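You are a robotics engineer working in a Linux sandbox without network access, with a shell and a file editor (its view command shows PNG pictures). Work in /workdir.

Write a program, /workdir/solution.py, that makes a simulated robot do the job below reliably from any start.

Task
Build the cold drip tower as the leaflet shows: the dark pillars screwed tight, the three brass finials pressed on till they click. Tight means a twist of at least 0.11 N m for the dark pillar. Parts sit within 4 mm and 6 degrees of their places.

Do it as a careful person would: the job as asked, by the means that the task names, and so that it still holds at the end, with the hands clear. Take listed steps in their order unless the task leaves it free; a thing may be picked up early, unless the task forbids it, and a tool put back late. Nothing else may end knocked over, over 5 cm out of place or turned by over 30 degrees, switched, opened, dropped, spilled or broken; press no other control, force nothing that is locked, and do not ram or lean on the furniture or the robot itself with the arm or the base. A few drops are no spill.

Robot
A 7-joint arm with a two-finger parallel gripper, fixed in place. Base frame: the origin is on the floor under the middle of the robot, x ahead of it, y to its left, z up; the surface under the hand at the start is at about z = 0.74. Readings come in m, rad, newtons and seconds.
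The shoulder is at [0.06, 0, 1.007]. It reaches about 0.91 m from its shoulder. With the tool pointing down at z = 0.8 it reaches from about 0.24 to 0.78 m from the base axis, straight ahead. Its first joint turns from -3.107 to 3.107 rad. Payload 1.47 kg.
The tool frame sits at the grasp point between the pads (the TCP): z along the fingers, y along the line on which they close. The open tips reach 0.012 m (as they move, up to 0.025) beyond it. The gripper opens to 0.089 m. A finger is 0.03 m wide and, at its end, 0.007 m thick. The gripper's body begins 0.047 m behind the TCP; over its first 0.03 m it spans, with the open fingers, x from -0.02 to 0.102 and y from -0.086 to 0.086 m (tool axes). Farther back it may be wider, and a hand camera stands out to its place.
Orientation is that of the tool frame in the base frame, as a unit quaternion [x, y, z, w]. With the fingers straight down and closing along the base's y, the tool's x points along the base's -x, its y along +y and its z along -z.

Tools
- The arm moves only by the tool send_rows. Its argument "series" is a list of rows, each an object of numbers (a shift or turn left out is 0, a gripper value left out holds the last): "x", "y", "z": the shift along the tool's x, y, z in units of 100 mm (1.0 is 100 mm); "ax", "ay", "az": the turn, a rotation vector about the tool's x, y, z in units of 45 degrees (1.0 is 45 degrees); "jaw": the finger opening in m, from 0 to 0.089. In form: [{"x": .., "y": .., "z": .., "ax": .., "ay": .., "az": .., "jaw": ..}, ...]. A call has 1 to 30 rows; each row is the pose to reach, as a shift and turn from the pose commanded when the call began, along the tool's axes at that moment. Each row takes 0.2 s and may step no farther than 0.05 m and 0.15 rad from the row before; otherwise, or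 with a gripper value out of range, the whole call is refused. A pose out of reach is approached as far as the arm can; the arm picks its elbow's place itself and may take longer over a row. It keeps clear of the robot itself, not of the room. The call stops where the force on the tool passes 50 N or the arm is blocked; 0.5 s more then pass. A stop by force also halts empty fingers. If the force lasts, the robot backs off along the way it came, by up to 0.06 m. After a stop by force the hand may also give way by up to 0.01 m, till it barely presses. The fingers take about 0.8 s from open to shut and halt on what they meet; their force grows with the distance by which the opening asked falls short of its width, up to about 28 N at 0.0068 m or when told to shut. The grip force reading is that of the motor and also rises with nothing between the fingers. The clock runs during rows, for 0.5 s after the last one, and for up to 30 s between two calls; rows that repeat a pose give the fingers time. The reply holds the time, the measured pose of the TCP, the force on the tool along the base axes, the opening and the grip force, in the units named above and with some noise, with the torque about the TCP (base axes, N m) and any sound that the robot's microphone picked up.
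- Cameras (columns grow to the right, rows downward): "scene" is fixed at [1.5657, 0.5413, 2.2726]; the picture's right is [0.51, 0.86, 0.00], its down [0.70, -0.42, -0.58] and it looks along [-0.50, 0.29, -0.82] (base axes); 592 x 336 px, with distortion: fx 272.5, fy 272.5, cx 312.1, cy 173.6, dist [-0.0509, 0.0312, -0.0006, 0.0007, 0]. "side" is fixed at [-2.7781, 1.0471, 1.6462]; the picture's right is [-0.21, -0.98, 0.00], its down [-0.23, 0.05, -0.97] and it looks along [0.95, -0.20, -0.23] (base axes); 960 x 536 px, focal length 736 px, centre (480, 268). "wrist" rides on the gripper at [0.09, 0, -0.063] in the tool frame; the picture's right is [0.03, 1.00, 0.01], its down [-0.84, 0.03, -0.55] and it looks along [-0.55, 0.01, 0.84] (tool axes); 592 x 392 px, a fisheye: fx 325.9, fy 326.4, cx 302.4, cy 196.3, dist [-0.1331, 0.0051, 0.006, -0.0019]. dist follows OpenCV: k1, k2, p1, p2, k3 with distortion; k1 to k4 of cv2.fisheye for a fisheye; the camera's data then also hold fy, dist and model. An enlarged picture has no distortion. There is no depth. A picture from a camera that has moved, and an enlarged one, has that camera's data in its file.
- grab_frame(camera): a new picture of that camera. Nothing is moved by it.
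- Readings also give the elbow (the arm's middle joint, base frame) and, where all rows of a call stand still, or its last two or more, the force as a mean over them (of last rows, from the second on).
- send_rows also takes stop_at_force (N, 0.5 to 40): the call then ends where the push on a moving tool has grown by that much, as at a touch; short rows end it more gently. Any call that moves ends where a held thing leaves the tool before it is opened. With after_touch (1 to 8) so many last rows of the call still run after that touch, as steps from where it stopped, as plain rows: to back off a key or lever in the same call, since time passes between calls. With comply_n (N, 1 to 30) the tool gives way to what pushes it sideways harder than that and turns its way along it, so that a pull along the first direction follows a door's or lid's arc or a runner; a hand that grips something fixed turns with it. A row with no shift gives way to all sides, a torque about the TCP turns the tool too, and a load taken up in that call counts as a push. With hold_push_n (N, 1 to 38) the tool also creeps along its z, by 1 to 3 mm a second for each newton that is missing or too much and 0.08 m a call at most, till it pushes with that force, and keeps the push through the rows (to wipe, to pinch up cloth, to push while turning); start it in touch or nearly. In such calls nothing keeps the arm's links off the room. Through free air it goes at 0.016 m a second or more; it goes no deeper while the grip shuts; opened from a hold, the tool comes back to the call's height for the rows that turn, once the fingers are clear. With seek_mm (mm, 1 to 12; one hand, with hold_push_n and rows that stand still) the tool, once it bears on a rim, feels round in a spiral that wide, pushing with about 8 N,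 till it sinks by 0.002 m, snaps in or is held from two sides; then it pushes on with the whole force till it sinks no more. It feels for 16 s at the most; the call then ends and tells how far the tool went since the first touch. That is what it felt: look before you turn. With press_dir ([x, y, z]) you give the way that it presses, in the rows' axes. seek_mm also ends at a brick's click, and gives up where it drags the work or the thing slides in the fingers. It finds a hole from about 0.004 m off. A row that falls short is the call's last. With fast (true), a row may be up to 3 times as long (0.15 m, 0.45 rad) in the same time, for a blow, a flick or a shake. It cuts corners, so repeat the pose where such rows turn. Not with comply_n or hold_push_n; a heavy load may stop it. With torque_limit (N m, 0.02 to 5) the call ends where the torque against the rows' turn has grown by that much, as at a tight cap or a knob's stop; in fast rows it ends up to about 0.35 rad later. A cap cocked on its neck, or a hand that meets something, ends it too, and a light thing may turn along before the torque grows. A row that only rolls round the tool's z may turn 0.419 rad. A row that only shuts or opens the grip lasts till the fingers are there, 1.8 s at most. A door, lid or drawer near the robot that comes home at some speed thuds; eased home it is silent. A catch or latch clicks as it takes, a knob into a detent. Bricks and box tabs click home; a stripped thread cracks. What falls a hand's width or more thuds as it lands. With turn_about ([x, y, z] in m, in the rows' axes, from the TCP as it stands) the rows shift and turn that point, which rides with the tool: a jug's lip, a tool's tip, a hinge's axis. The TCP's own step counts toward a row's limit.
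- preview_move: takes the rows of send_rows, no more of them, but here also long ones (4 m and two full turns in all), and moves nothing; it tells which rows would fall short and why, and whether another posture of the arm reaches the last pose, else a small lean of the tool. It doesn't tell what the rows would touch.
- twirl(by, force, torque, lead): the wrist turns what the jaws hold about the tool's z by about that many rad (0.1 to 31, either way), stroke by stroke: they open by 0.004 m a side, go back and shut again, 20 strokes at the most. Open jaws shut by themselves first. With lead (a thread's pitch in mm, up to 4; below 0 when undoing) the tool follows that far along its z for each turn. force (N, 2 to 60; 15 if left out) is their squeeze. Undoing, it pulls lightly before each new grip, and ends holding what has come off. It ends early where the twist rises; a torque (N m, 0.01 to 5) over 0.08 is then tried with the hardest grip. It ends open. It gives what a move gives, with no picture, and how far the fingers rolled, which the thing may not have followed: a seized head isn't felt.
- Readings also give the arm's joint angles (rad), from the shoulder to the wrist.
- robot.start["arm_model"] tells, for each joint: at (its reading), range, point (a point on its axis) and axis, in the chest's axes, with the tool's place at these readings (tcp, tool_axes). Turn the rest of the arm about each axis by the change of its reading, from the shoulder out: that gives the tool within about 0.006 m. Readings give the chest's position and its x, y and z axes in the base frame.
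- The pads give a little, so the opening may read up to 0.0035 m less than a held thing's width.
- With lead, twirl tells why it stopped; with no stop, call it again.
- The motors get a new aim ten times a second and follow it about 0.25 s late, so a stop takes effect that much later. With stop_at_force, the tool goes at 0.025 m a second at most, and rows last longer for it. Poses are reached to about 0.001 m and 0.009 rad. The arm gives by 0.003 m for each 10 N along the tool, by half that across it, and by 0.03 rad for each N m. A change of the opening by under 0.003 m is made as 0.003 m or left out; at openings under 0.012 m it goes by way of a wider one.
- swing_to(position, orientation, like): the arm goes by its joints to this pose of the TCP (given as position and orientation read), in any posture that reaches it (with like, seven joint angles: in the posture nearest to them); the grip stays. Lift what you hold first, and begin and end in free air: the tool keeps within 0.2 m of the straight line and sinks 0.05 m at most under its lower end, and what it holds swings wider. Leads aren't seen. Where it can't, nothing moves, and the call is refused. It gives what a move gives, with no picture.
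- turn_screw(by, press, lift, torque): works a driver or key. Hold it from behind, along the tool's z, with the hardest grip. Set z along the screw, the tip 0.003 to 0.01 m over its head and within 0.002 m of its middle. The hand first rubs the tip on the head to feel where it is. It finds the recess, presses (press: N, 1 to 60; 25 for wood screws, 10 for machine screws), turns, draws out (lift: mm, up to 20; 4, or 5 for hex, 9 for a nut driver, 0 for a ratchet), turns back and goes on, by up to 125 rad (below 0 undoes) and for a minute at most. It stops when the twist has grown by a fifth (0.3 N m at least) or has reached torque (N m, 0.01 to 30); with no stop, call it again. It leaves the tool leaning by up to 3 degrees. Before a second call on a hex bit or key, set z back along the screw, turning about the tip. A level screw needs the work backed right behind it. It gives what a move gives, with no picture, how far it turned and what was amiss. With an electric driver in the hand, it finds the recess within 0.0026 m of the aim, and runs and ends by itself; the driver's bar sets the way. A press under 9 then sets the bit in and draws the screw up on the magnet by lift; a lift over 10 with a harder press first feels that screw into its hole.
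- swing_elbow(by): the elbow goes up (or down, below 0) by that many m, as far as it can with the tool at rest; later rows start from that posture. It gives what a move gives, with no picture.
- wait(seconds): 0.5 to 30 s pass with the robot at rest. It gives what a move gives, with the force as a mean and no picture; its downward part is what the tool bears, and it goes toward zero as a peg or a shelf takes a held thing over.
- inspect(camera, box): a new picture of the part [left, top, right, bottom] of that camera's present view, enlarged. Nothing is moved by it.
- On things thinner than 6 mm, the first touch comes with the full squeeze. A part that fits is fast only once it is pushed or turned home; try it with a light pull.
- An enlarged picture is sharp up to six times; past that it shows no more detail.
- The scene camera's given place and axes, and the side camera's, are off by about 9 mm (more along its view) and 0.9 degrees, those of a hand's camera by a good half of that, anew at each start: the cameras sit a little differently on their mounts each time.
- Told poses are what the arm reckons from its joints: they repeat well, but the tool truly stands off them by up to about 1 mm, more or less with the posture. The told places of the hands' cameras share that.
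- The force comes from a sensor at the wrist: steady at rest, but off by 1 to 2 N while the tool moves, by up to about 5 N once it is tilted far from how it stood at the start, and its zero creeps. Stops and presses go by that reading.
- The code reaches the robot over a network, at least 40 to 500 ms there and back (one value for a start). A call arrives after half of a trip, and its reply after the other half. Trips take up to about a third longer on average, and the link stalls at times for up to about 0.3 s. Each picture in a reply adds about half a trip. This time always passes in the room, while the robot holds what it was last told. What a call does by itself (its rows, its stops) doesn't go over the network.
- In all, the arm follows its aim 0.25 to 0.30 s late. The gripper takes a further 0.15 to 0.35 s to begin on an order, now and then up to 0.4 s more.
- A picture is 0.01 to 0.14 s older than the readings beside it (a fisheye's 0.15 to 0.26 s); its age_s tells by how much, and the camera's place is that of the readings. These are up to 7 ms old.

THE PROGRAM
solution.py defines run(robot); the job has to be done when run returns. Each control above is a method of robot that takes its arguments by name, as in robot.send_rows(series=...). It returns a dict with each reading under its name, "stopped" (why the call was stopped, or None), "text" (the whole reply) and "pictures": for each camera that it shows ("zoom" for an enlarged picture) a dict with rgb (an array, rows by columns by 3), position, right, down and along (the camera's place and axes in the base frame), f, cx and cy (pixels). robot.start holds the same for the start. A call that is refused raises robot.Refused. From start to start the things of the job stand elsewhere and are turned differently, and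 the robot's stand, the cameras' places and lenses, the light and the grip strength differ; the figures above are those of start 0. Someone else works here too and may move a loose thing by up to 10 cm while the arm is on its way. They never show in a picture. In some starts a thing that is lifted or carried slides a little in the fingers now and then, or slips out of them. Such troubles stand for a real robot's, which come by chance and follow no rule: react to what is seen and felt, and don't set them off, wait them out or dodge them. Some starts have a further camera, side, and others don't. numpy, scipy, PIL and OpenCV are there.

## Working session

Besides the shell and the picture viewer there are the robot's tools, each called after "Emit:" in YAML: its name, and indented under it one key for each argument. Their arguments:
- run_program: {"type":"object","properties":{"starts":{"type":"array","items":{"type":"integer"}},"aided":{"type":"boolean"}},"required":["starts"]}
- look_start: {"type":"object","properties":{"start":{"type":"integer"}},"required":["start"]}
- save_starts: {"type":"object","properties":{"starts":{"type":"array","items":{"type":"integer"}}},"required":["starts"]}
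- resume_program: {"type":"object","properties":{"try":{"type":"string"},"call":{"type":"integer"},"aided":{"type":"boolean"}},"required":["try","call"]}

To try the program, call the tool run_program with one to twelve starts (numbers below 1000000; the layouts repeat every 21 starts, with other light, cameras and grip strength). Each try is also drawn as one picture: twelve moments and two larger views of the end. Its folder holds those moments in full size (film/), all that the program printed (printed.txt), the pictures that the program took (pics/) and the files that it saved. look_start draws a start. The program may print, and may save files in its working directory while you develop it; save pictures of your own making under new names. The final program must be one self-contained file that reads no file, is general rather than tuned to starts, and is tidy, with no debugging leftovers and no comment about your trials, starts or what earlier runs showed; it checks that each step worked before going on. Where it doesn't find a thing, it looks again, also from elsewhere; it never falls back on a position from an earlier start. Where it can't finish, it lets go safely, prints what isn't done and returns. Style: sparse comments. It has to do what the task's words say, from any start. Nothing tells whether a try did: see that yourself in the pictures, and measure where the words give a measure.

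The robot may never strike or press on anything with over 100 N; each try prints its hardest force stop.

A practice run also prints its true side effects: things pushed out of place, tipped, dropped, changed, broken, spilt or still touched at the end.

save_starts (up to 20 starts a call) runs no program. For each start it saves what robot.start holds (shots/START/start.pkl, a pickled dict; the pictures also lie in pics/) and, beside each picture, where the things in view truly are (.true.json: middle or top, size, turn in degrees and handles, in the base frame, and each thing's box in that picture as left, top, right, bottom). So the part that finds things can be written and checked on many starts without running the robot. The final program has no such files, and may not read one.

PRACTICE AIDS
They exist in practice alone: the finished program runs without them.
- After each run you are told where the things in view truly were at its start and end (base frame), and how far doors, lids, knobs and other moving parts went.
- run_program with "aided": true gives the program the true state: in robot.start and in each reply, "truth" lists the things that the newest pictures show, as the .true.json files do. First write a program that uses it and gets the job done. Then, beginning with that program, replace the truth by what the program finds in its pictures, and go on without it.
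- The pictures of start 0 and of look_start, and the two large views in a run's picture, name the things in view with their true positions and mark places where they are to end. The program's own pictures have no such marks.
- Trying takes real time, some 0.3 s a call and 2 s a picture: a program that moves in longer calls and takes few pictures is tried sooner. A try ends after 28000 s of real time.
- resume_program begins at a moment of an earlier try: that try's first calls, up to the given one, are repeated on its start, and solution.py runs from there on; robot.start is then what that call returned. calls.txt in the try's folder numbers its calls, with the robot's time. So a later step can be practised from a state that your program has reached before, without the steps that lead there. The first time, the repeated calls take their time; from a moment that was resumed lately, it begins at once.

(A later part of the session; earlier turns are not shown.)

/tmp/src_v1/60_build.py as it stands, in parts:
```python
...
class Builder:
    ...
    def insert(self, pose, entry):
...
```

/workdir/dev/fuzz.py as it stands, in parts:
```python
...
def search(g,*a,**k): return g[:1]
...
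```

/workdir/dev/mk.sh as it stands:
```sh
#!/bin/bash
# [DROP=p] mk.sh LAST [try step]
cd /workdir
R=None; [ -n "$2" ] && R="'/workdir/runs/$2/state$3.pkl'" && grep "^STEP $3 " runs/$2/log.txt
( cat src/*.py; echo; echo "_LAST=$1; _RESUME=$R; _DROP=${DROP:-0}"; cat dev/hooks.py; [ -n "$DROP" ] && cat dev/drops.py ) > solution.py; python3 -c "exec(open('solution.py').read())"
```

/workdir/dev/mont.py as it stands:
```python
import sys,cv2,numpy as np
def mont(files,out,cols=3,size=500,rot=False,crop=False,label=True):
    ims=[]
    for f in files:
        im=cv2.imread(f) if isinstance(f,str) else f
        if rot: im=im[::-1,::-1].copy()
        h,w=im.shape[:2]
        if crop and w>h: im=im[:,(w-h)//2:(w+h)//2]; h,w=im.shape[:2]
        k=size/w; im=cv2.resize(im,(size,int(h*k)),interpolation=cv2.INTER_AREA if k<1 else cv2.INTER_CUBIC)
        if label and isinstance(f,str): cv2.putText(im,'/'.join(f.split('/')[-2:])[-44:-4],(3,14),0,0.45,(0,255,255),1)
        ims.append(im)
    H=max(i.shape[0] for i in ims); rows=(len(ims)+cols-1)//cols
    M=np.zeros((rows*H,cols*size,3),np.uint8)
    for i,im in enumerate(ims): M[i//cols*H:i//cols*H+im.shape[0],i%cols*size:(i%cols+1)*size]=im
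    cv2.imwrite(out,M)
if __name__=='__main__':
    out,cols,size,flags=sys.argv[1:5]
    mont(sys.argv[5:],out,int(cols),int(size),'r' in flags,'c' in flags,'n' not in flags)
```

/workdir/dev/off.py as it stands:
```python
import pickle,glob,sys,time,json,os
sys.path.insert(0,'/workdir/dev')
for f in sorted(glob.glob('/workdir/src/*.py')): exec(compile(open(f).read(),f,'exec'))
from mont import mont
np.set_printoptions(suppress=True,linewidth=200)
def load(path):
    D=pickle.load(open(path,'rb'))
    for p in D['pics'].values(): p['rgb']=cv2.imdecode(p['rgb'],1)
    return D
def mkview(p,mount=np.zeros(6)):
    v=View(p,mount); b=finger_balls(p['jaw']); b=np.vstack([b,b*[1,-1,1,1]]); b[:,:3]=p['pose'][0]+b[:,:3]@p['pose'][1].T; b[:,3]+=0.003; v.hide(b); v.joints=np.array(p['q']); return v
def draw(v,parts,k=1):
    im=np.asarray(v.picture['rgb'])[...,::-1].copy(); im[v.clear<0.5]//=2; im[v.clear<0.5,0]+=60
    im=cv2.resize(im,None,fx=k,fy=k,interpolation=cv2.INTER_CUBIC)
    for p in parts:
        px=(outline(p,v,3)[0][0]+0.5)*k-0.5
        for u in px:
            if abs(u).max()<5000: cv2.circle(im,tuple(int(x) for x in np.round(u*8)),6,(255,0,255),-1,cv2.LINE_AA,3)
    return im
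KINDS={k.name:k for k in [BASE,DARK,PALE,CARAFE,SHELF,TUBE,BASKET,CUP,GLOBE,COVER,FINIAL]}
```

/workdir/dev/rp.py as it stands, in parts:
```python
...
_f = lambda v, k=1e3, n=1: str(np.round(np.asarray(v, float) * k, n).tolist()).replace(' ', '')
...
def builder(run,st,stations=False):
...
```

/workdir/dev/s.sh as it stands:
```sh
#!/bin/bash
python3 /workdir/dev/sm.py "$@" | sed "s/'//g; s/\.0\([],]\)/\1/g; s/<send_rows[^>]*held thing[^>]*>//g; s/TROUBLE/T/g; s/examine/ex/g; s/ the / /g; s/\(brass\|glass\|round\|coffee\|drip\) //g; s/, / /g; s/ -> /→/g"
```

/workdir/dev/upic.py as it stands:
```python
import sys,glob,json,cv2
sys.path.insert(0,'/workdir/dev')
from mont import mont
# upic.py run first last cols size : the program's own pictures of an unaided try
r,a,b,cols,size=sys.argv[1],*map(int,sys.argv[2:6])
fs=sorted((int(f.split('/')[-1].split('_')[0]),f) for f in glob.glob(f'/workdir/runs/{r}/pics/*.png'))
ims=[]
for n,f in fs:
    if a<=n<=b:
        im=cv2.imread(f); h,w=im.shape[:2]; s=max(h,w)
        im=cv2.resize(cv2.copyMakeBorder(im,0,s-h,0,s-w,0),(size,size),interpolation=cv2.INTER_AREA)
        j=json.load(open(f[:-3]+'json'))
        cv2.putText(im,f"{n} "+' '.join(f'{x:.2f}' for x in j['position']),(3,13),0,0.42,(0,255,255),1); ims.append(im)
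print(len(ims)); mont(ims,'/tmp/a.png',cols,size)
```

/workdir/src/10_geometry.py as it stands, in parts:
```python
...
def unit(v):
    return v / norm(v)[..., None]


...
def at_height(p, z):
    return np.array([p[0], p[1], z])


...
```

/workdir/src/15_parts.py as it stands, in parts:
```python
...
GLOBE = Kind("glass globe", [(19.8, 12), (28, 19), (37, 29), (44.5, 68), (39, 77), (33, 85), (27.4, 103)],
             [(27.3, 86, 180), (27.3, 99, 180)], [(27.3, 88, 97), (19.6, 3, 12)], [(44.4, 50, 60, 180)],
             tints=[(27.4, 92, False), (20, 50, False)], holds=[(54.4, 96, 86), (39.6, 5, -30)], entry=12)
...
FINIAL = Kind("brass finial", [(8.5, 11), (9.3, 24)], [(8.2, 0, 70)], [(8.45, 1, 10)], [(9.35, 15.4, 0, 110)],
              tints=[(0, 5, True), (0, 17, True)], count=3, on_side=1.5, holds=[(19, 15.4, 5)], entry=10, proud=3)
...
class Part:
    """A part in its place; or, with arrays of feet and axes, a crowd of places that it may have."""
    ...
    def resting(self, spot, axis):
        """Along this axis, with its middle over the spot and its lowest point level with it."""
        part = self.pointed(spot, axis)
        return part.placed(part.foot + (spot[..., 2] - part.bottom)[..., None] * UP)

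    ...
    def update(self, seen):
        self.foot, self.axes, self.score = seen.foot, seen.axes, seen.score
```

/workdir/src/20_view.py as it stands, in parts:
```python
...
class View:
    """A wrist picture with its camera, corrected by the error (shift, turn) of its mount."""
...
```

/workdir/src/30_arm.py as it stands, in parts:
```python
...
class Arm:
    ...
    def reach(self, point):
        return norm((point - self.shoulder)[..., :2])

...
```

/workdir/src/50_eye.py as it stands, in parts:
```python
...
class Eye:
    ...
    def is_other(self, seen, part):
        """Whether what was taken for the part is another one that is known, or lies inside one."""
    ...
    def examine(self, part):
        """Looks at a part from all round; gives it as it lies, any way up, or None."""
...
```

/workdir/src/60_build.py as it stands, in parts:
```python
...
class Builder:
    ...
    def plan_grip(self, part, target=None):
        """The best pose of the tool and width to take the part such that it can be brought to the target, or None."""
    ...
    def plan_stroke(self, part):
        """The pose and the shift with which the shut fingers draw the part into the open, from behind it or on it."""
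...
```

View /tmp/c.png

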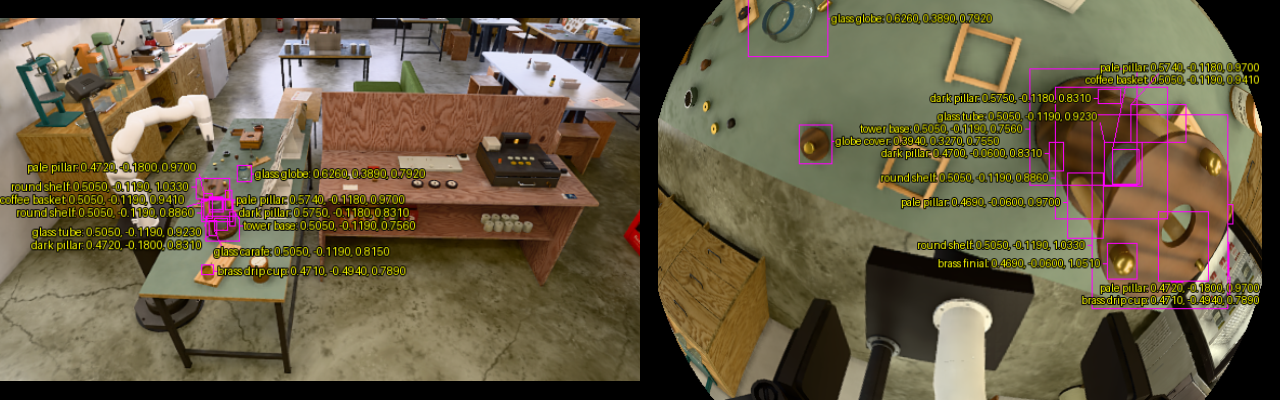

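View /tmp/a.png

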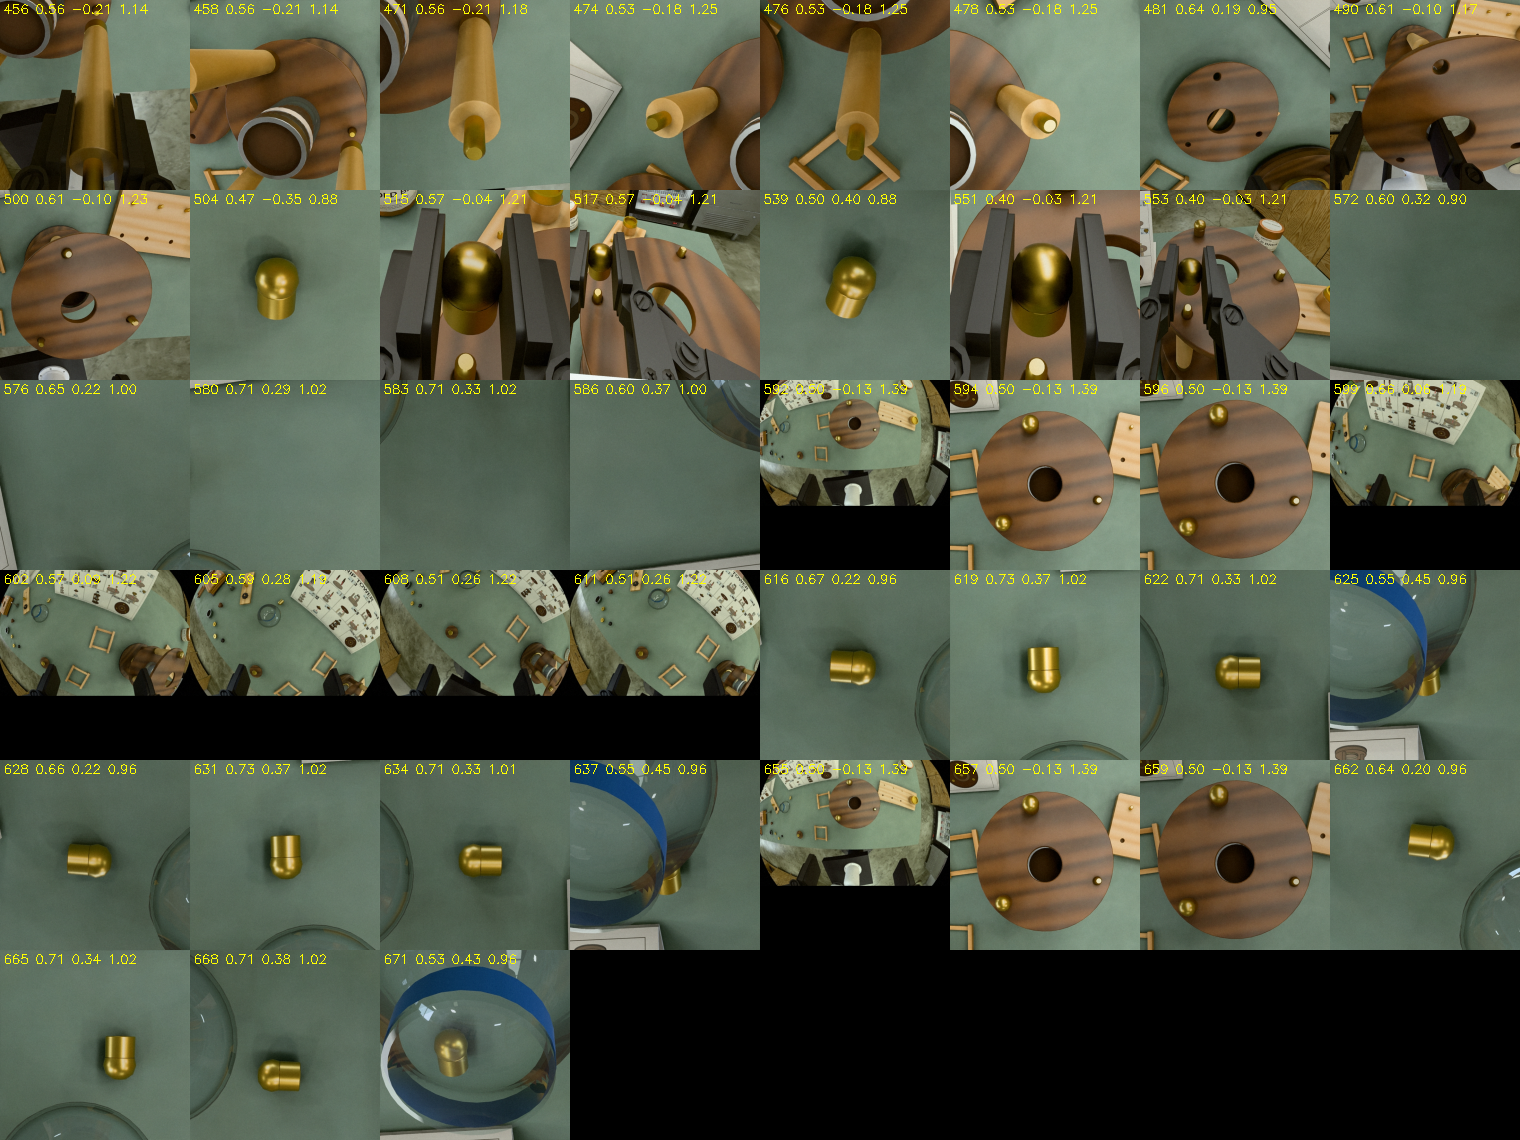

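```bash
cd /workdir && python3 dev/upic.py 050_start119 681 789 8 180; sed -n '/def examine/,/def find/p' src/50_eye.py | head -150
```

```text
30
    def examine(self, part):
        """Looks at a part from all round; gives it as it lies, any way up, or None."""
        room, views, fits = self.room, [], []
        around = [(roll, (-0.1, 0.2, 0.5, -0.4), 4) for roll in (-2.3, -0.8, 0.8, 2.3)]
        afar = [(roll, (0.7, 0.9, 1.1, 1.3), 3) for roll in (0.8, -0.8, 0.3, -0.3)]
        for roll, leans, enough in around + afar:
            poses = (self.viewpoint(part.middle, far, roll, lean) for far in (0.27, 0.34, 0.42) for lean in leans)
            if len(views) < enough and any(map(self.go, poses)):
                view = self.zoom([part], 0.03 + 0.3 * part.kind.height * part.size)
                views.append(view.without([other for other in room.tower if other.top[2] > part.middle[2] + 0.03
                                           and norm(other.top - view.origin) < norm(part.middle - view.origin)]))
        if len(views) < 2:
            return None
        shapes = [view.silhouettes(part.middle, np.percentile(view.warmth, 30)) for view in views if part.kind is FINIAL]
        for sights in filter(None, (views, shapes)):
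            guesses = hunt(part, sights, at_height(part.middle, max(part.bottom - 0.012, room.table)), 0.04, 2)
            for guess in guesses[:1]:
                guesses += hunt(part, sights, at_height(guess.middle, max(guess.bottom, room.table) - 3 * MM), 0.014, 2)
            for guess in guesses + [guess.flipped(part.kind.tints[0][1]) for guess in guesses if part.kind in GLASS]:
                seen = refine(spin_to_holes(guess, sights) if part.kind is SHELF else guess, sights, [3 * MM] * 3 + [0.1] * 3)
                borne = clearance(seen.balls(), room.cylinders(without=part)) < 0.025
                if borne and seen.bottom > room.table - 0.2 * seen.radius - 3 * MM and not self.is_other(seen, part):
                    fits.append(seen.placed(seen.foot, score=(guess.score + seen.score) / 2))
        seen = max(fits, key=lambda fit: fit.score - 0.01 * fit.tilt, default=None)
        if not seen or seen.score < (0.5 if part.kind in GLASS else 0.78 if part.kind is FINIAL else 0.65):
            return None
        if part.kind is FINIAL and abs(seen.tilt - FINIAL.on_side) < 0.3 and seen.bottom < room.table + 3 * MM:
            seen = seen.nudged(np.r_[0, 0, 0, (FINIAL.on_side - seen.tilt) * unit(np.cross(UP, seen.axis))])
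        known = [seen] + [other for other in room.loose + room.tower if other is not part]
        self.map_racks(seen, [view.without(known) for view in views])
        return seen

    def map_racks(self, part, views):
        """Notes the spots beside the part that have the colour of wood in every view."""
        room, spots = self.room, at_height(part.middle, self.room.table + 11 * MM) + disc(0.07, 5 * MM)
        spots = spots[gaps(np.c_[spots, np.full(len(spots), 3 * MM)], np.vstack(room.fixtures + [part.cylinders()])) > 0]
        if len(spots):
            warmth, clear = np.array([lookup(np.dstack([view.warmth, view.clear]), view.project(spots[None]))[0] for view in views]).T
            wood = ((warmth > self.neutral + 0.3) | (clear < 1)).all(1) & ((clear == 1).sum(1) > 1)
            room.racks = [post(at_height(spot, room.table), 15 * part.size, 3 * MM) for spot in spots[wood]]

    def measure(self, part, tilt=0.0005):
        """Looks closely at a part of the tower; gives it as it is seen about its place, or None."""
        covers = [other for other in self.room.tower if other.foot[2] > part.foot[2] + 5 * MM and other.top[2] > part.top[2]]
        views = [self.zoom([part], 0.01).without(covers + self.hand.load)]
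        slack = [3 * MM, 3 * MM] + ([MM, tilt, tilt, 0.05] if part.kind.holes else [0, tilt, tilt, 0])
        guesses = [part] + search([part], views, disc(0.012, MM), 1.5 * MM)
        fits = [refine(guess, views, slack) for guess in guesses]
        seen = fits[1] if fits[1].score > fits[0].score + 0.1 else fits[0]
        seen.foot[2] = part.foot[2]
        return seen if seen.score > 0.5 and views[0].origin[2] > part.top[2] + 0.02 else None

    def track(self):
        """Sets the whole tower right by its topmost plate; tells whether that is seen."""
        if seen := self.measure(self.room.plate):
            self.room.move_tower(seen)
        return bool(seen)

    def check_tower(self):
        """Looks down at the tower, which may have been shifted or turned."""
        plate = self.room.plate
        if not self.look_at(plate.top, (0.35, 0.3, 0.44)):
            return
        views = [self.frame().without(self.hand.load)]
        seen = search([plate], views, disc(0.14, 2 * MM), 3 * MM)[0]
        seen = refine(seen, views, [3 * MM, 3 * MM, 0, 0, 0, 0], 3 * MM)
        if seen.score > 0.45:
            views.append(self.zoom([seen]).without(self.hand.load))
            standing = [part for part in self.room.tower if part.middle[2] > plate.top[2]]
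            marks = [next((part for part in standing if norm((part.foot - place)[:2]) < 0.01),
                          Part(STUD if plate.kind is SHELF else INSERT, plate.size, place))
                     for place in plate.pillar_places(plate.kind.holes[0][1])]
            angles = np.radians(np.arange(-60, 60, 0.5))
            turns = turn(angles[:, None] * UP)
            fits = sum(edge_scores(mark.placed(seen.foot + turns @ (mark.foot - plate.foot)), views, 2 * MM) for mark in marks)
            self.room.move_tower(seen.placed(seen.foot, turns[fits.argmax()] @ plate.axes))
        self.track()

    def measure_held(self):
        """Sees how the part sits in the fingers, where it may have slid or swung."""
        hand = self.hand
        part, axes, fingers = hand.load[0], hand.pose[1], carried(finger_balls(hand.opening), hand.pose)

        def possible(place):
            gap = clearance(fingers, place.cylinders())
            return gap < 4 * MM and (gap > -5 * MM or part.kind is SHELF)

        views = [self.zoom([part, part.placed(part.foot - SLIDE * UP)], 0.012)]
        slack = [MM, 0.5 * MM, MM, 0.004, 0.02, 0.03 * (part.kind is SHELF)]
        pivot = hand.pose[0] + (fingertip(hand.opening) - 8 * MM) * axes[:, 2]
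        swings = [turn(angle * axes[:, 1]) for angle in np.arange(-0.3, 0.31, 0.03)]
        swung = [part.placed(pivot + swing @ (part.foot - pivot), swing @ part.axes) for swing in swings]
        drops = [down * MM * -UP for down in range(-8, 56) if possible(part.placed(part.foot - down * MM * UP))] or [np.zeros(3)]
        slides = [drop + across * MM * np.cross(UP, axes[:, 1]) for drop in drops for across in range(-2, 3)]
        guesses = [part] + search([part], views, np.array(drops), 1.5 * MM) + search(swung, views, np.array(slides), 1.5 * MM)
        seen, *others = (refine(guess, views, slack, frame=axes) for guess in guesses)
        other = max(others, key=lambda fit: fit.score * possible(fit))
        if other.score * possible(other) > max(seen.score * possible(seen) + (0.025 if part.kind in (DARK, PALE) else 0.12), 0.62):
            seen = other
        if seen.score > 0.45:
            hand.held = seen.seen_from(hand.pose)
```

View /tmp/a.png

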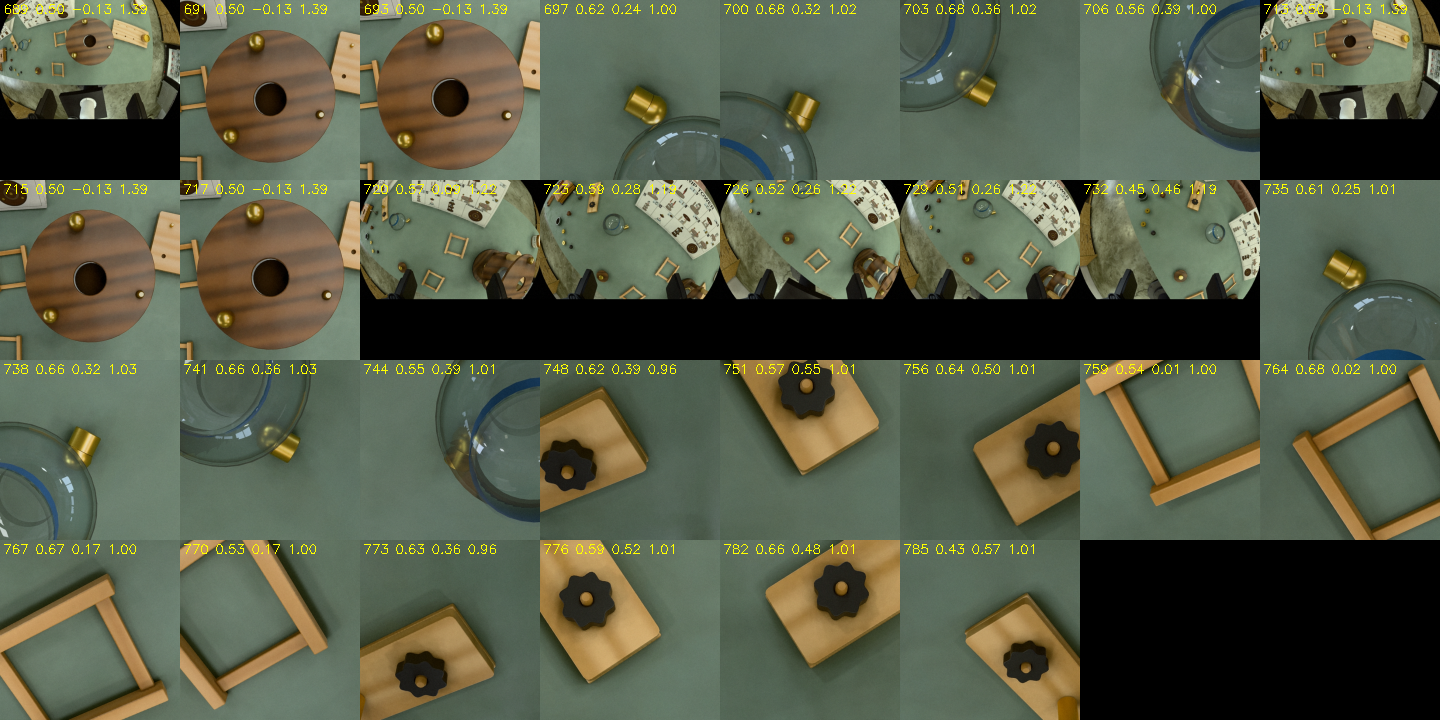

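```bash
cd /workdir && python3 - <<'E'
import re
s=open('src/50_eye.py').read()
for n in ('is_other','strays','seek','find','confirm'):
    m=re.search(r'    def '+n+r'\(.*?(?=\n    def )',s,re.S); print(m.group(0))
E
dev/mk.sh 20; cat dev/t_exam.py | head -30; cat dev/fuzz.py | head -70
```

```text
    def is_other(self, seen, part):
        """Whether what was taken for the part is another one that is known, or lies inside one."""
        room, core = self.room, np.r_[seen.middle, 0.5 * min(seen.radius, norm(seen.top - seen.middle))]
        nested = not seen.lying and norm((seen.middle - room.plate.foot)[:2]) < 0.01
        solids = room.tower[:1] if nested else [other for other in room.tower if other.radius > 0.015]
        return (any(clearance(np.r_[seen.middle, 2 * MM], other.cylinders()) < 0 for other in room.loose if other is not part)
                or any(clearance(core, other.cylinders()) < 0 for other in solids)
                or any(norm(other.middle - seen.middle) < 0.012 for other in room.tower))

    @staticmethod
    def strays(self, lost, views, places):
        """Poses that the part may have where the views show most new edges."""
        room, base, found, total = self.room, self.room.tower[0], [], 0
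        spots = places[norm((places - base.foot)[:, :2]) > base.radius] + (room.table + 0.7 * lost.radius) * UP
        for view in views:
            edges = view.edge_field(1)
            blur = 0.35 * lost.kind.height * lost.size / view.pixel_size(at_height(view.origin, room.table))
            edges = cv2.GaussianBlur(np.dstack([norm(edges[..., :2]), view.clear]), (0, 0), blur)
            total += lookup(edges, view.project(spots[None]))[0] * (unit(spots - view.origin) @ view.axes[:, 2:] > 0.7)
        novelty = total[:, 0] / (total[:, 1] + 0.5) / (0.3 + norm((spots - lost.middle)[:, :2]))
        novelty *= 0.7 ** self.rejections(lost.kind, spots)
        for _ in range(6):
            spot = spots[novelty.argmax()]
            novelty[norm(spots - spot) < 0.03 + 0.4 * lost.kind.height * lost.size] = 0
            found += hunt(lost, nearest(views, spot), at_height(spot, room.table), 0.04, 1)
        return found

    def seek(self, lost):
        """Looks for a part that is not where it was, first about that place and then all over the table."""
        room, kind, views, changes = self.room, lost.kind, [], []
        stations = sorted((station for station in self.stations if self.hand.fits(station[0], OPEN)),
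                          key=lambda station: norm((station[1].origin - lost.middle)[:2]))
        for batch, radius in ((stations[:5], 0.25), (stations[5:], 1.2)):
            for pose, earlier in sorted(batch, key=lambda station: self.arm.azimuth(station[0][0])):
                if self.go(pose):
                    views.append(self.frame().without(room.tower[1:]))
                    changes.append(views[-1].since(earlier, room.table).without(room.tower * (room.plate.kind is SHELF), 6 * MM))
            if not views:
                continue
            guesses = self.strays(lost, changes, self.places(lost.middle, radius, 0.01))
            for way in {(kind.rest, False), (0, kind is FINIAL)}:
                guesses += self.candidates(self.resting_ways(kind, *way), views, self.places(lost.middle, radius), 4)
            for guess in guesses:
                guess.score *= (not self.is_other(guess, lost)) * 0.7 ** self.rejections(kind, guess.middle)
            guesses = [guess for guess in sorted(guesses, key=lambda guess: -guess.score)[:4] if guess.score > 0.25]
            if norm((lost.middle - room.plate.foot)[:2]) < 0.15:
                crown = at_height(room.plate.top, max(part.top[2] for part in room.tower) - 0.025)
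                guesses = [lost.resting(crown, UP)] * bool(crown[2] > room.plate.top[2]) + guesses
                guesses += [lost.resting(spot, UP) for spot in room.plate.top + 0.05 * spokes(3)]
            tried = []
            for guess in guesses:
                if all(norm(guess.middle - other.middle) > 0.015 for other in tried):
                    if seen := self.examine(guess):
                        return room.loose.insert(0, seen)
                    tried.append(guess)
            self.rejected += tried

    def find(self, kind):
        """A loose part of this kind; when none is known, the table is searched from more and more places."""
        base = self.room.tower[0]
        for radius, height in ((0.42, 0.58), (0.66, 0.42), (None, None)):
            if part := next((part for part in self.room.loose if part.kind is kind), None):
                return part
            if radius:
                self.sweep(self.arm.azimuth(base.foot) + np.radians(np.arange(-60, 81, 20)), radius, height)
                self.seek(Part(kind, base.size, base.foot))
        raise Stuck(f"no {kind.name} is to be seen")

    def confirm(self, part):
        """Looks closely at a loose part below the hand; gives it as it is seen, or None."""
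        views, guesses, fits = [self.zoom([part], 0.025)], [part], []
        if part.kind is FINIAL:
            views = [views[0].silhouettes(part.middle, np.percentile(views[0].warmth, 30))]
            guesses = [part.nudged(np.r_[0, 0, 0, angle * UP]) for angle in np.arange(24) * np.pi / 12]
        for guess in [part] + search(guesses, views, disc(0.022, MM), 1.5 * MM):
            if part.kind is SHELF:
                guess = spin_to_holes(refine(guess, views, self.slack(part), 6 * MM), views)
            fits.append(refine(guess, views, self.slack(part)))
        seen = max(fits, key=lambda fit: fit.score)
        sure = seen.score > (0.8 if part.kind is FINIAL else 0.6)
        return seen if sure and not self.is_other(seen, part) else None

# t_exam.py run:call ... : replays an examine on its recorded pictures
exec(open('/workdir/dev/rp.py').read())
import re
def again(run,n):
    L=open(rdir(run)+'/log.txt').read().split('\n'); i=[k for k,l in enumerate(L) if l.startswith(f'  examine {n} ')][0]; line=L[i]; calls=[]
    for l in L[i-1::-1]:
        if not l.startswith('#') and not l.startswith('  TROUBLE') or l.startswith('#') and 'examine' not in l and 'go>' not in l: break
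        if 'examine>zoom>rest' in l: calls.append(int(l[1:].split()[0])+1)
    if len(calls)<2: return
    views=[replay(run,c).v for c in calls[::-1]]; b=replay(run,n); eye=b.eye
    name=line.split()[2]; kind=[k for k in KIT if name==k.name.split()[0 if 'pillar' in k.name else -1]][0]; mid=np.array(eval(re.search(r"'(\[.*?\])'",line)[1]))*MM
    part=next((p for p in b.room.loose if p.kind is kind and norm(p.middle-mid)<0.003),None) or Part(kind,b.room.tower[0].size,mid).pointed(mid,UP if int(re.search(r"', (\d+)\)",line)[1])<30 else EX)
    eye.go=lambda pose:bool(views); eye.zoom=lambda *a:views.pop(0); r=eye.examine(part)
    print(run,n,name,line.split('->')[1][:42],'NEW',r and (round(float(r.score),2),_f(r.middle,1e3,0),int(np.degrees(r.tilt))),flush=True)
for a in sys.argv[1:]:
    if ':' in a: again(a.split(':')[0],int(a.split(':')[1]))
    else:
        for d in sorted(glob.glob(f'/workdir/runs/{a}*')):
            for l in open(d+'/log.txt'):
                if l.startswith('  examine') and 'finial' not in l: again(os.path.basename(d),int(l.split()[1]))
# fuzz.py first last inject_p [shift_m] : kinematics-only builds on perturbed layouts
exec(open('/workdir/dev/rp.py').read())
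import traceback,collections
ST={}
for d in sorted(glob.glob('/workdir/runs/03[0-9]_start*')+glob.glob('/workdir/runs/04[023]_start*')):
    if os.path.exists(d+'/state1.pkl') and os.path.exists(d+'/state17.pkl'): ST[int(d.split('start')[1])%21]=os.path.basename(d)
class Refused(Exception): pass
class Fake:
    Refused=Refused
    def __init__(s,arm,q): s.arm=arm; s.q=q; s.cmd=arm.pose(q); s.w=OPEN; s.width=0; s.n=0
    def reply(s,stopped=None,text='',**k):
        s.n+=1; p,a=s.arm.pose(s.q); p=p+s.bias
        return {'position':p.tolist(),'orientation':Rotation.from_matrix(a).as_quat().tolist(),'grip_width':s.w,'joint angles':s.q.tolist(),'text':text,'stopped':stopped,**k}
    def send_rows(s,series,**k):
        o,a=s.cmd
        for r in series:
            if 'jaw' in r:
                if r['jaw']>s.width: s.width=0
                s.w=max(r['jaw'],s.width)
            pose=o+a@np.array([r['x'],r['y'],r['z']])*0.1,a@turn(np.array([r['ax'],r['ay'],r['az']])*np.pi/4)
            for sub in between(s.cmd,pose,0.01):
                q=s.arm.solve(sub,s.q)
                if q is None or (q<s.arm.low).any() or (q>s.arm.high).any(): s.cmd=s.arm.pose(s.q); LOG.append('SHORT@'+traceback.extract_stack()[-4].name); return s.reply('falls short')
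                s.q=q
            s.cmd=pose
        return s.reply(text='heard: snap' if 'hold_push_n' in k else '')
    def swing_to(s,position,like,orientation): s.q=np.array(like); s.cmd=s.arm.pose(s.q); return s.reply()
    def twirl(s,**k): s.w+=0.008; s.width=0; return s.reply('torque',**{'fingers rolled':16})
LOG=[]; rng=None; P=float(sys.argv[3]); SH=float(sys.argv[4]) if len(sys.argv)>4 else 0.025; done=set()
def hit(tag):
    key=(len(B.room.tower),tag)
    if key not in done and rng.random()<P: done.add(key); LOG.append('*'+tag); return True
    done.add(key); return False
_i=Trouble.__init__
def _t(s,*a):
    _i(s,*a)
    if a[0]!='inj' and not (LOG[-1]=='*measT' and 'not where' in a[0]): LOG.append('<'+a[0]+'@'+'>'.join(f.name for f in traceback.extract_stack()[-5:-2] if f.name not in('hover','install','build','<genexpr>'))+'>')
Trouble.__init__=_t
def visible(eye,p):
    m=p.seen_from(eye.hand.pose).middle[None]; return len(eye.lens.facing(m))>0
def noisy(p): return p.placed(p.foot+rng.normal(size=3)*[.0004,.0004,0],score=0.9)
class V:
    def __init__(s,eye): s.origin=eye.hand.pose[0]+eye.hand.pose[1]@eye.lens.origin; s.warmth=np.zeros(2)
    def without(s,*a): return s
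    def silhouettes(s,*a): return s
Eye.zoom=lambda s,*a:V(s); Eye.frame=lambda s:V(s); Eye.map_racks=lambda *a:None
def hunt(part,*a): return [noisy(part)]
def refine(part,*a,**k): return part.placed(part.foot,score=0.9)
def search(g,*a,**k): return g[:1]
def spin_to_holes(p,v): return p
def edge_scores(c,*a): return -np.abs(np.arange(len(c.foot))-120.)
Eye.confirm=lambda s,p: noisy(p) if visible(s,p) and not hit('conf') else None
Eye.measure=lambda s,p,tilt=0: noisy(p) if visible(s,p) and V(s).origin[2]>p.top[2]+0.02 and not hit('meas'+str(bool(s.hand.held))[0]) else None
Eye.measure_held=lambda s:None
def _seek(s,lost):
    LOG.append('SEEK')
    if r:=s.examine(lost): s.room.loose.insert(0,r)
    else: raise Stuck('lost for good')
Eye.seek=_seek; Eye.survey=lambda s:None
def _feel(s,shift,force=4,step=0.004):
    who=traceback.extract_stack()[-2].name
    if who=='lower': shift=shift+(5+0.4*force)*MM*UP
    if who=='press': shift=shift/2
    ok=s.line(shifted(s.aim,shift),0.01)
    if who=='grasp':
        if hit('grasp'): raise Trouble('inj')
        s.robot.width=s.robot.next
    return who in('lower','press') or not ok
Hand.feel=_feel
_g=Builder.grasp
```

Emit:
run_program:
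  starts: [119]
  aided: true

```text
start 119: the program ran to its end; ended at 1594 s after 669 calls; force stops 0; side effects: none; picture: runs/051_start119/film.png
truly, at the start (base frame, m): tower base middle [0.506, -0.12, 0.756], turned 151.0 degrees; glass carafe middle [0.361, -0.036, 0.786], turned -90.0 degrees; round shelf middle [0.386, 0.146, 0.756], turned -45.0 degrees; round shelf middle [0.574, 0.108, 0.756], turned -56.0 degrees; glass tube middle [0.213, -0.409, 0.782], turned -7.0 degrees; coffee basket middle [0.683, -0.237, 0.774], turned -111.0 degrees; pale pillar middle [0.575, -0.328, 0.838], turned -156.0 degrees; pale pillar middle [0.542, -0.364, 0.838], turned 103.0 degrees; pale pillar middle [0.539, -0.413, 0.838], turned 162.0 degrees; brass drip cup middle [0.471, -0.494, 0.789], turned 85.0 degrees; glass globe middle [0.632, 0.388, 0.792], turned -155.0 degrees; globe cover middle [0.394, 0.327, 0.755], turned 129.0 degrees; dark pillar middle [0.527, -0.289, 0.822], turned 46.0 degrees; dark pillar middle [0.501, -0.347, 0.822], turned 126.0 degrees; dark pillar middle [0.476, -0.404, 0.822], turned -100.0 degrees; brass finial middle [0.54, 0.307, 0.747], turned -78.0 degrees
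truly, at the end (base frame, m): tower base middle [0.505, -0.12, 0.756], turned 151.0 degrees; glass carafe middle [0.504, -0.12, 0.815], turned -110.0 degrees; round shelf middle [0.505, -0.119, 0.886], turned -89.0 degrees; round shelf middle [0.505, -0.12, 1.033], turned -89.0 degrees; glass tube middle [0.504, -0.12, 0.923], turned 43.0 degrees; coffee basket middle [0.504, -0.121, 0.941], turned -112.0 degrees; pale pillar middle [0.471, -0.18, 0.97], turned -147.0 degrees; pale pillar middle [0.469, -0.06, 0.97], turned 73.0 degrees; pale pillar middle [0.574, -0.119, 0.97], turned -128.0 degrees; brass drip cup middle [0.505, -0.12, 1.029], turned 115.0 degrees; glass globe middle [0.505, -0.12, 1.095], turned 159.0 degrees; globe cover middle [0.505, -0.121, 1.158], turned 71.0 degrees; dark pillar middle [0.574, -0.119, 0.831], turned -95.0 degrees; dark pillar middle [0.469, -0.06, 0.831], turned -20.0 degrees; dark pillar middle [0.471, -0.18, 0.831], turned 89.0 degrees; brass finial middle [0.471, -0.18, 1.051], turned 168.0 degrees
The tower is built.
```

```bash
cd /workdir && cp dev/final_v2.py solution.py; dev/s.sh 051 | cut -c1-2500
```

```text
051_start119 s1.051 cNone cNone stock s1.0507 |1dar -0.3 <T 131 finial had to be laid anew> 3.0 tw15.4! |2dar 2.7 tw15.4! |3dar 3.0 tw15.4! |4car -0.4 |5she -0.4 |6tub -0.2 |7bas -0.0 |8pal -0.1 |9pal 0.3 |10pal -0.1 |11she 0.1 |12fin 2.7 snap@28 |13fin 0.4 <T 491 finial had to be laid anew> <ex 514 finial (0 [603,249,747] 85)→(0 [603,247,746] 85)> 2.1 snap@28 |14fin 3.0 snap@20 |15cup 0.7 |16glo -0.3 |17cov 0.2 <END 668> 
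```

```bash
cd /workdir && cat dev/rp.py; sed -n '70,200p' dev/fuzz.py; python3 - <<'E'
import re
s=open('src/50_eye.py').read()
for n in ('view','zoom'):
    m=re.search(r'    def '+n+r'\(.*?(?=\n    def )',s,re.S); print(m.group(0))
s=open('src/15_parts.py').read()
for n in ('cylinders','resting'):
    m=re.search(r'    def '+n+r'\(.*?(?=\n\n)',s,re.S); print(m.group(0))
print(re.search(r'GLOBE = .*?(?=\n[A-Z])',s,re.S).group(0))
E
```

```text
exec(open('/workdir/dev/off.py').read())
_U=lambda t:t and Part(KINDS[t[0]],*t[1:]); _say=print
_f = lambda v, k=1e3, n=1: str(np.round(np.asarray(v, float) * k, n).tolist()).replace(' ', '')
def rdir(run): return sorted(glob.glob(f'/workdir/runs/{run}')+glob.glob(f'/workdir/runs/{run}_*'))[0]
def builder(run,st,stations=False):
    class R: start=pickle.load(open(rdir(run)+'/start.pkl','rb'))
    if isinstance(st,int): st=pickle.load(open(rdir(run)+f'/state{st}.pkl','rb'))
    b=Builder(R); room,eye,hand=b.room,b.eye,b.hand
    room.table, room.fixtures, room.loose, room.tower = st['table'], st['fixtures'], [_U(p) for p in st['loose']], [_U(p) for p in st['tower']]
    eye.mount, eye.neutral, hand.held, hand.aim = st['mount'], st['neutral'], _U(st['held']), st['aim']; eye.lens.remount(eye.mount); hand.pose=hand.aim
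    room.homes=[_U(p) for p in st.get('homes',[])]
    for pose,name in st.get('stations',[]) if stations else []:
        p=pickle.load(open(rdir(run)+'/'+name,'rb')); p['rgb']=cv2.imdecode(p['rgb'],1); hand.pose,hand.opening=p['pose'],p['jaw']; eye.stations.append((pose,eye.view(p))); hand.pose=hand.aim
    return b
def replay(run,n):
    p=pickle.load(open(rdir(run)+f'/p{n:04d}.pkl','rb')); p['rgb']=cv2.imdecode(p['rgb'],1); b=builder(run,p['state'])
    b.hand.pose,b.hand.opening,b.hand.joints=p['pose'],p['jaw'],p['q']; b.v=b.eye.view(p); b.eye.zoom=lambda *a,**k:b.v; b.eye.frame=lambda:b.v
    return b
_g=Builder.grasp
def _grasp(s,p,pose,w): s.robot.next=w-MM; return _g(s,p,pose,w)
Builder.grasp=_grasp
_in=Builder.install
def _inst(s,seat): LOG.append(f'|{len(s.room.tower)}'); return _in(s,seat)
Builder.install=_inst
def make(n):
    global rng,B
    rng=np.random.default_rng(n); b=B=builder(ST[n%21],1); room=b.room; done.clear(); LOG.clear()
    sh=rng.uniform(-1,1,3)*[SH,SH,0]; sh[2]=rng.uniform(0.73,0.75)-room.table; k=np.clip(room.tower[0].size*1e3*rng.uniform(0.96,1.04),0.92,1.08)*MM
    room.table+=sh[2]; room.fixtures=[np.r_[c[:3]+sh,c[3:]] for c in room.fixtures]
    for p in room.loose+room.tower:
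        p.foot=p.foot+sh; p.size=k
        if p.kind in(BASE,FINIAL,SHELF): p.update(p.nudged(np.r_[0,0,0,rng.uniform(-3,3)*(UP if p.kind is FINIAL else p.axis)]))
    room.homes=[copy.copy(p) for p in room.loose]
    pose=b.eye.viewpoint(room.tower[0].top,0.3); f=Fake(b.hand.arm,b.hand.posture(pose,room.cylinders())); f.bias=np.zeros(3)
    b.robot=b.hand.robot=b.eye.robot=f; b.hand.note(f.reply()); return b
if __name__=='__main__':
  for n in (range(int(sys.argv[1]),int(sys.argv[2])) if sys.argv[2]!='-' else map(int,sys.argv[1].split(','))):
    if n%21 not in ST: continue
    b=make(n); t=time.time(); res='ok'
    try: b.build()
    except Stuck as e: res=f'STUCK {e}'
    except Exception: res='CRASH '+traceback.format_exc()[-500:]
    LOG.append('|end'); b.stand_clear()
    steps=' '.join(LOG).split('|')
    def short(s):
        return s[:260]
    print(n,f'L{n%21} r{b.hand.arm.reach(b.room.tower[0].foot):.2f} s{b.room.tower[0].size*1e3:.2f} {time.time()-t:.0f}s',res,'|'.join(short(s) for s in steps if '<' in s or 'SHORT' in s or 'SEEK' in s),flush=True)
    def view(self, picture):
        view, finger = View(picture, self.mount), finger_balls(self.hand.opening)
        for side in (-1, 1):
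            view.hide(self.hand.pose[0] + (finger_corners(self.hand.opening) * [1, side, 1]) @ self.hand.pose[1].T)
            for ball in carried(finger[-3:] * [1, side, 1, 1], self.hand.pose):
                view.hide(ball[:3] + ball[3] * spokes(12, unit(view.origin - ball[:3])))
        return view

    def zoom(self, parts, margin=0.02):
        balls = np.vstack([part.seen_from(self.hand.pose).balls() for part in parts])
        balls = balls[self.lens.facing(balls[:, :3])]
        if not len(balls):
            return self.frame()
        pixels = self.lens.project(balls[:, :3])
        spread = ((balls[:, 3] + margin) / self.lens.pixel_size(balls[:, :3]))[:, None]
        rows, columns = self.lens.clear.shape
        limits = np.array([[0.15 * columns, 0], [0.85 * columns, rows]])
        low, high = np.clip([(pixels - spread).min(0), (pixels + spread).max(0)], *limits)
        middle = np.clip((low + high) / 2, limits[0] + 60, limits[1] - 60)
        box = np.r_[np.minimum(low, middle - 60), np.maximum(high, middle + 60)]
        self.hand.rest()
        return self.view(self.robot.inspect(camera="wrist", box=box.tolist())["pictures"]["zoom"])

    def cylinders(self):
        bottoms = [0] + [top for _, top in self.kind.stack]
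        return np.array([np.r_[self.at(bottom), self.axis, (top - bottom) * self.size, radius * self.size]
                         for bottom, (radius, top) in zip(bottoms, self.kind.stack)])
    def resting(self, spot, axis):
        """Along this axis, with its middle over the spot and its lowest point level with it."""
        part = self.pointed(spot, axis)
        return part.placed(part.foot + (spot[..., 2] - part.bottom)[..., None] * UP)
GLOBE = Kind("glass globe", [(19.8, 12), (28, 19), (37, 29), (44.5, 68), (39, 77), (33, 85), (27.4, 103)],
             [(27.3, 86, 180), (27.3, 99, 180)], [(27.3, 88, 97), (19.6, 3, 12)], [(44.4, 50, 60, 180)],
             tints=[(27.4, 92, False), (20, 50, False)], holds=[(54.4, 96, 86), (39.6, 5, -30)], entry=12)
```

```bash
cd /workdir && cat > dev/t119.py <<'E'
exec(open('/workdir/dev/rp.py').read())
import json,time
def setup(mid,globe=None):
    b=builder('051_start119',14); room=b.room
    room.loose=[p for p in room.loose if p.kind is not FINIAL]
    part=Part(FINIAL,room.tower[0].size,np.zeros(3)).resting(at_height(np.array(mid+[0]),room.table),unit(np.array([-.4,.9,.09])))
    room.loose.insert(0,part); return b,part
def load(b,n):
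    j=json.load(open(f'/workdir/runs/050_start119/pics/{n}_zoom.json')); j['rgb']=cv2.imread(f'/workdir/runs/050_start119/pics/{n}_zoom.png')[...,::-1].copy()
    return View(j,b.eye.mount)
_r=refine
def refine(*a,**k):
    s=_r(*a,**k); print('    fit',round(float(a[0].score),2),round(float(s.score),2),_f(s.middle,1e3,0),int(np.degrees(s.tilt)),'other',B.eye.is_other(s,P)); return s
if __name__=='__main__':
  for ns,mid in (((628,631,634,637),[.70,.34]),((662,665,668,671),[.67,.33]),((697,700,703,706),[.66,.33]),((735,738,741,744),[.655,.345])):
    B,P=b,part=setup(mid); views=[load(b,n) for n in ns]
    b.eye.go=lambda pose:bool(views); b.eye.zoom=lambda *a:views.pop(0); r=b.eye.examine(part)
    print(ns,r and (round(float(r.score),2),_f(r.middle,1e3,0),_f(r.axis,1,2),'reach',b.hand.arm.reach(r.middle),'racks',len(b.room.racks)))
    if r:
        part.update(r); g=b.plan_grip(part); print('  grip',bool(g)); s=b.plan_stroke(part); print('  stroke',s and (_f(s[0][0]),_f(s[0][1][:,2],1,2),_f(s[1])))
        b.room.loose=[p for p in b.room.loose if p.kind is not GLOBE]; g=b.plan_grip(part); print('  grip without globe',g and _f(g[0][1][:,2],1,2))
        b.room.fixtures=[]; g=b.plan_grip(part); print('  and without fixtures',g and _f(g[0][1][:,2],1,2))
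E
python3 dev/t119.py
```

```text
    fit 0.79 0.91 [713.0,389.0,746.0] 89 other False
    fit 0.79 0.92 [713.0,389.0,746.0] 89 other False
    fit 0.8 0.91 [713.0,389.0,746.0] 89 other False
    fit 0.59 0.68 [715.0,388.0,747.0] 62 other False
    fit 0.78 0.84 [713.0,389.0,746.0] 89 other False
    fit 0.19 0.17 [709.0,367.0,775.0] 130 other False
    fit 0.86 0.84 [713.0,389.0,746.0] 89 other False
    fit 0.61 0.44 [715.0,388.0,747.0] 58 other False
(628, 631, 634, 637) (0.0, '[713.0,389.0,746.0]', '[-0.98,0.2,0.07]', 'reach', np.float64(0.7598268742030049), 'racks', 0)
  grip False
  stroke ('[727.2,392.5,767.7]', '[0.14,0.77,-0.62]', '[-31.0,-39.3,0.0]')
  grip without globe [0.29,-0.06,-0.96]
  and without fixtures [0.29,-0.06,-0.96]
    fit 0.91 0.97 [685.0,352.0,746.0] 87 other False
    fit 0.66 0.63 [687.0,351.0,747.0] 66 other False
    fit 0.9 0.98 [685.0,352.0,746.0] 87 other False
    fit 0.66 0.63 [687.0,351.0,747.0] 68 other False
    fit 0.91 0.85 [685.0,353.0,746.0] 87 other False
    fit 0.61 0.43 [687.0,352.0,747.0] 54 other False
    fit 0.9 0.85 [685.0,353.0,746.0] 87 other False
    fit 0.61 0.43 [687.0,352.0,747.0] 54 other False
(662, 665, 668, 671) (0.0, '[685.0,352.0,746.0]', '[-0.97,0.25,0.07]', 'reach', np.float64(0.7173656374559505), 'racks', 0)
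  grip False
  stroke ('[714.0,351.8,768.2]', '[-0.1,0.56,-0.83]', '[-45.1,-21.6,0.0]')
  grip without globe [0.0,-0.0,-1.0]
  and without fixtures [0.0,-0.0,-1.0]
    fit 0.64 0.87 [645.0,350.0,747.0] 85 other False
    fit 0.54 0.67 [647.0,348.0,750.0] 52 other False
    fit 0.65 0.88 [645.0,350.0,747.0] 86 other False
    fit 0.53 0.7 [647.0,348.0,749.0] 55 other False
    fit 0.57 0.58 [645.0,350.0,746.0] 86 other False
    fit 0.47 0.43 [645.0,350.0,746.0] 99 other False
    fit 0.54 0.57 [645.0,350.0,746.0] 85 other False
    fit 0.38 0.25 [647.0,347.0,749.0] 125 other False
(697, 700, 703, 706) None
    fit 0.62 0.84 [645.0,350.0,746.0] 86 other False
    fit 0.48 0.53 [647.0,346.0,749.0] 66 other False
    fit 0.61 0.85 [645.0,350.0,746.0] 86 other False
    fit 0.48 0.57 [647.0,346.0,749.0] 63 other False
    fit 0.55 0.56 [645.0,350.0,746.0] 87 other False
    fit 0.54 0.56 [645.0,350.0,746.0] 87 other False
    fit 0.54 0.57 [645.0,350.0,746.0] 87 other False
    fit 0.36 0.33 [646.0,346.0,753.0] 146 other False
(735, 738, 741, 744) None
```

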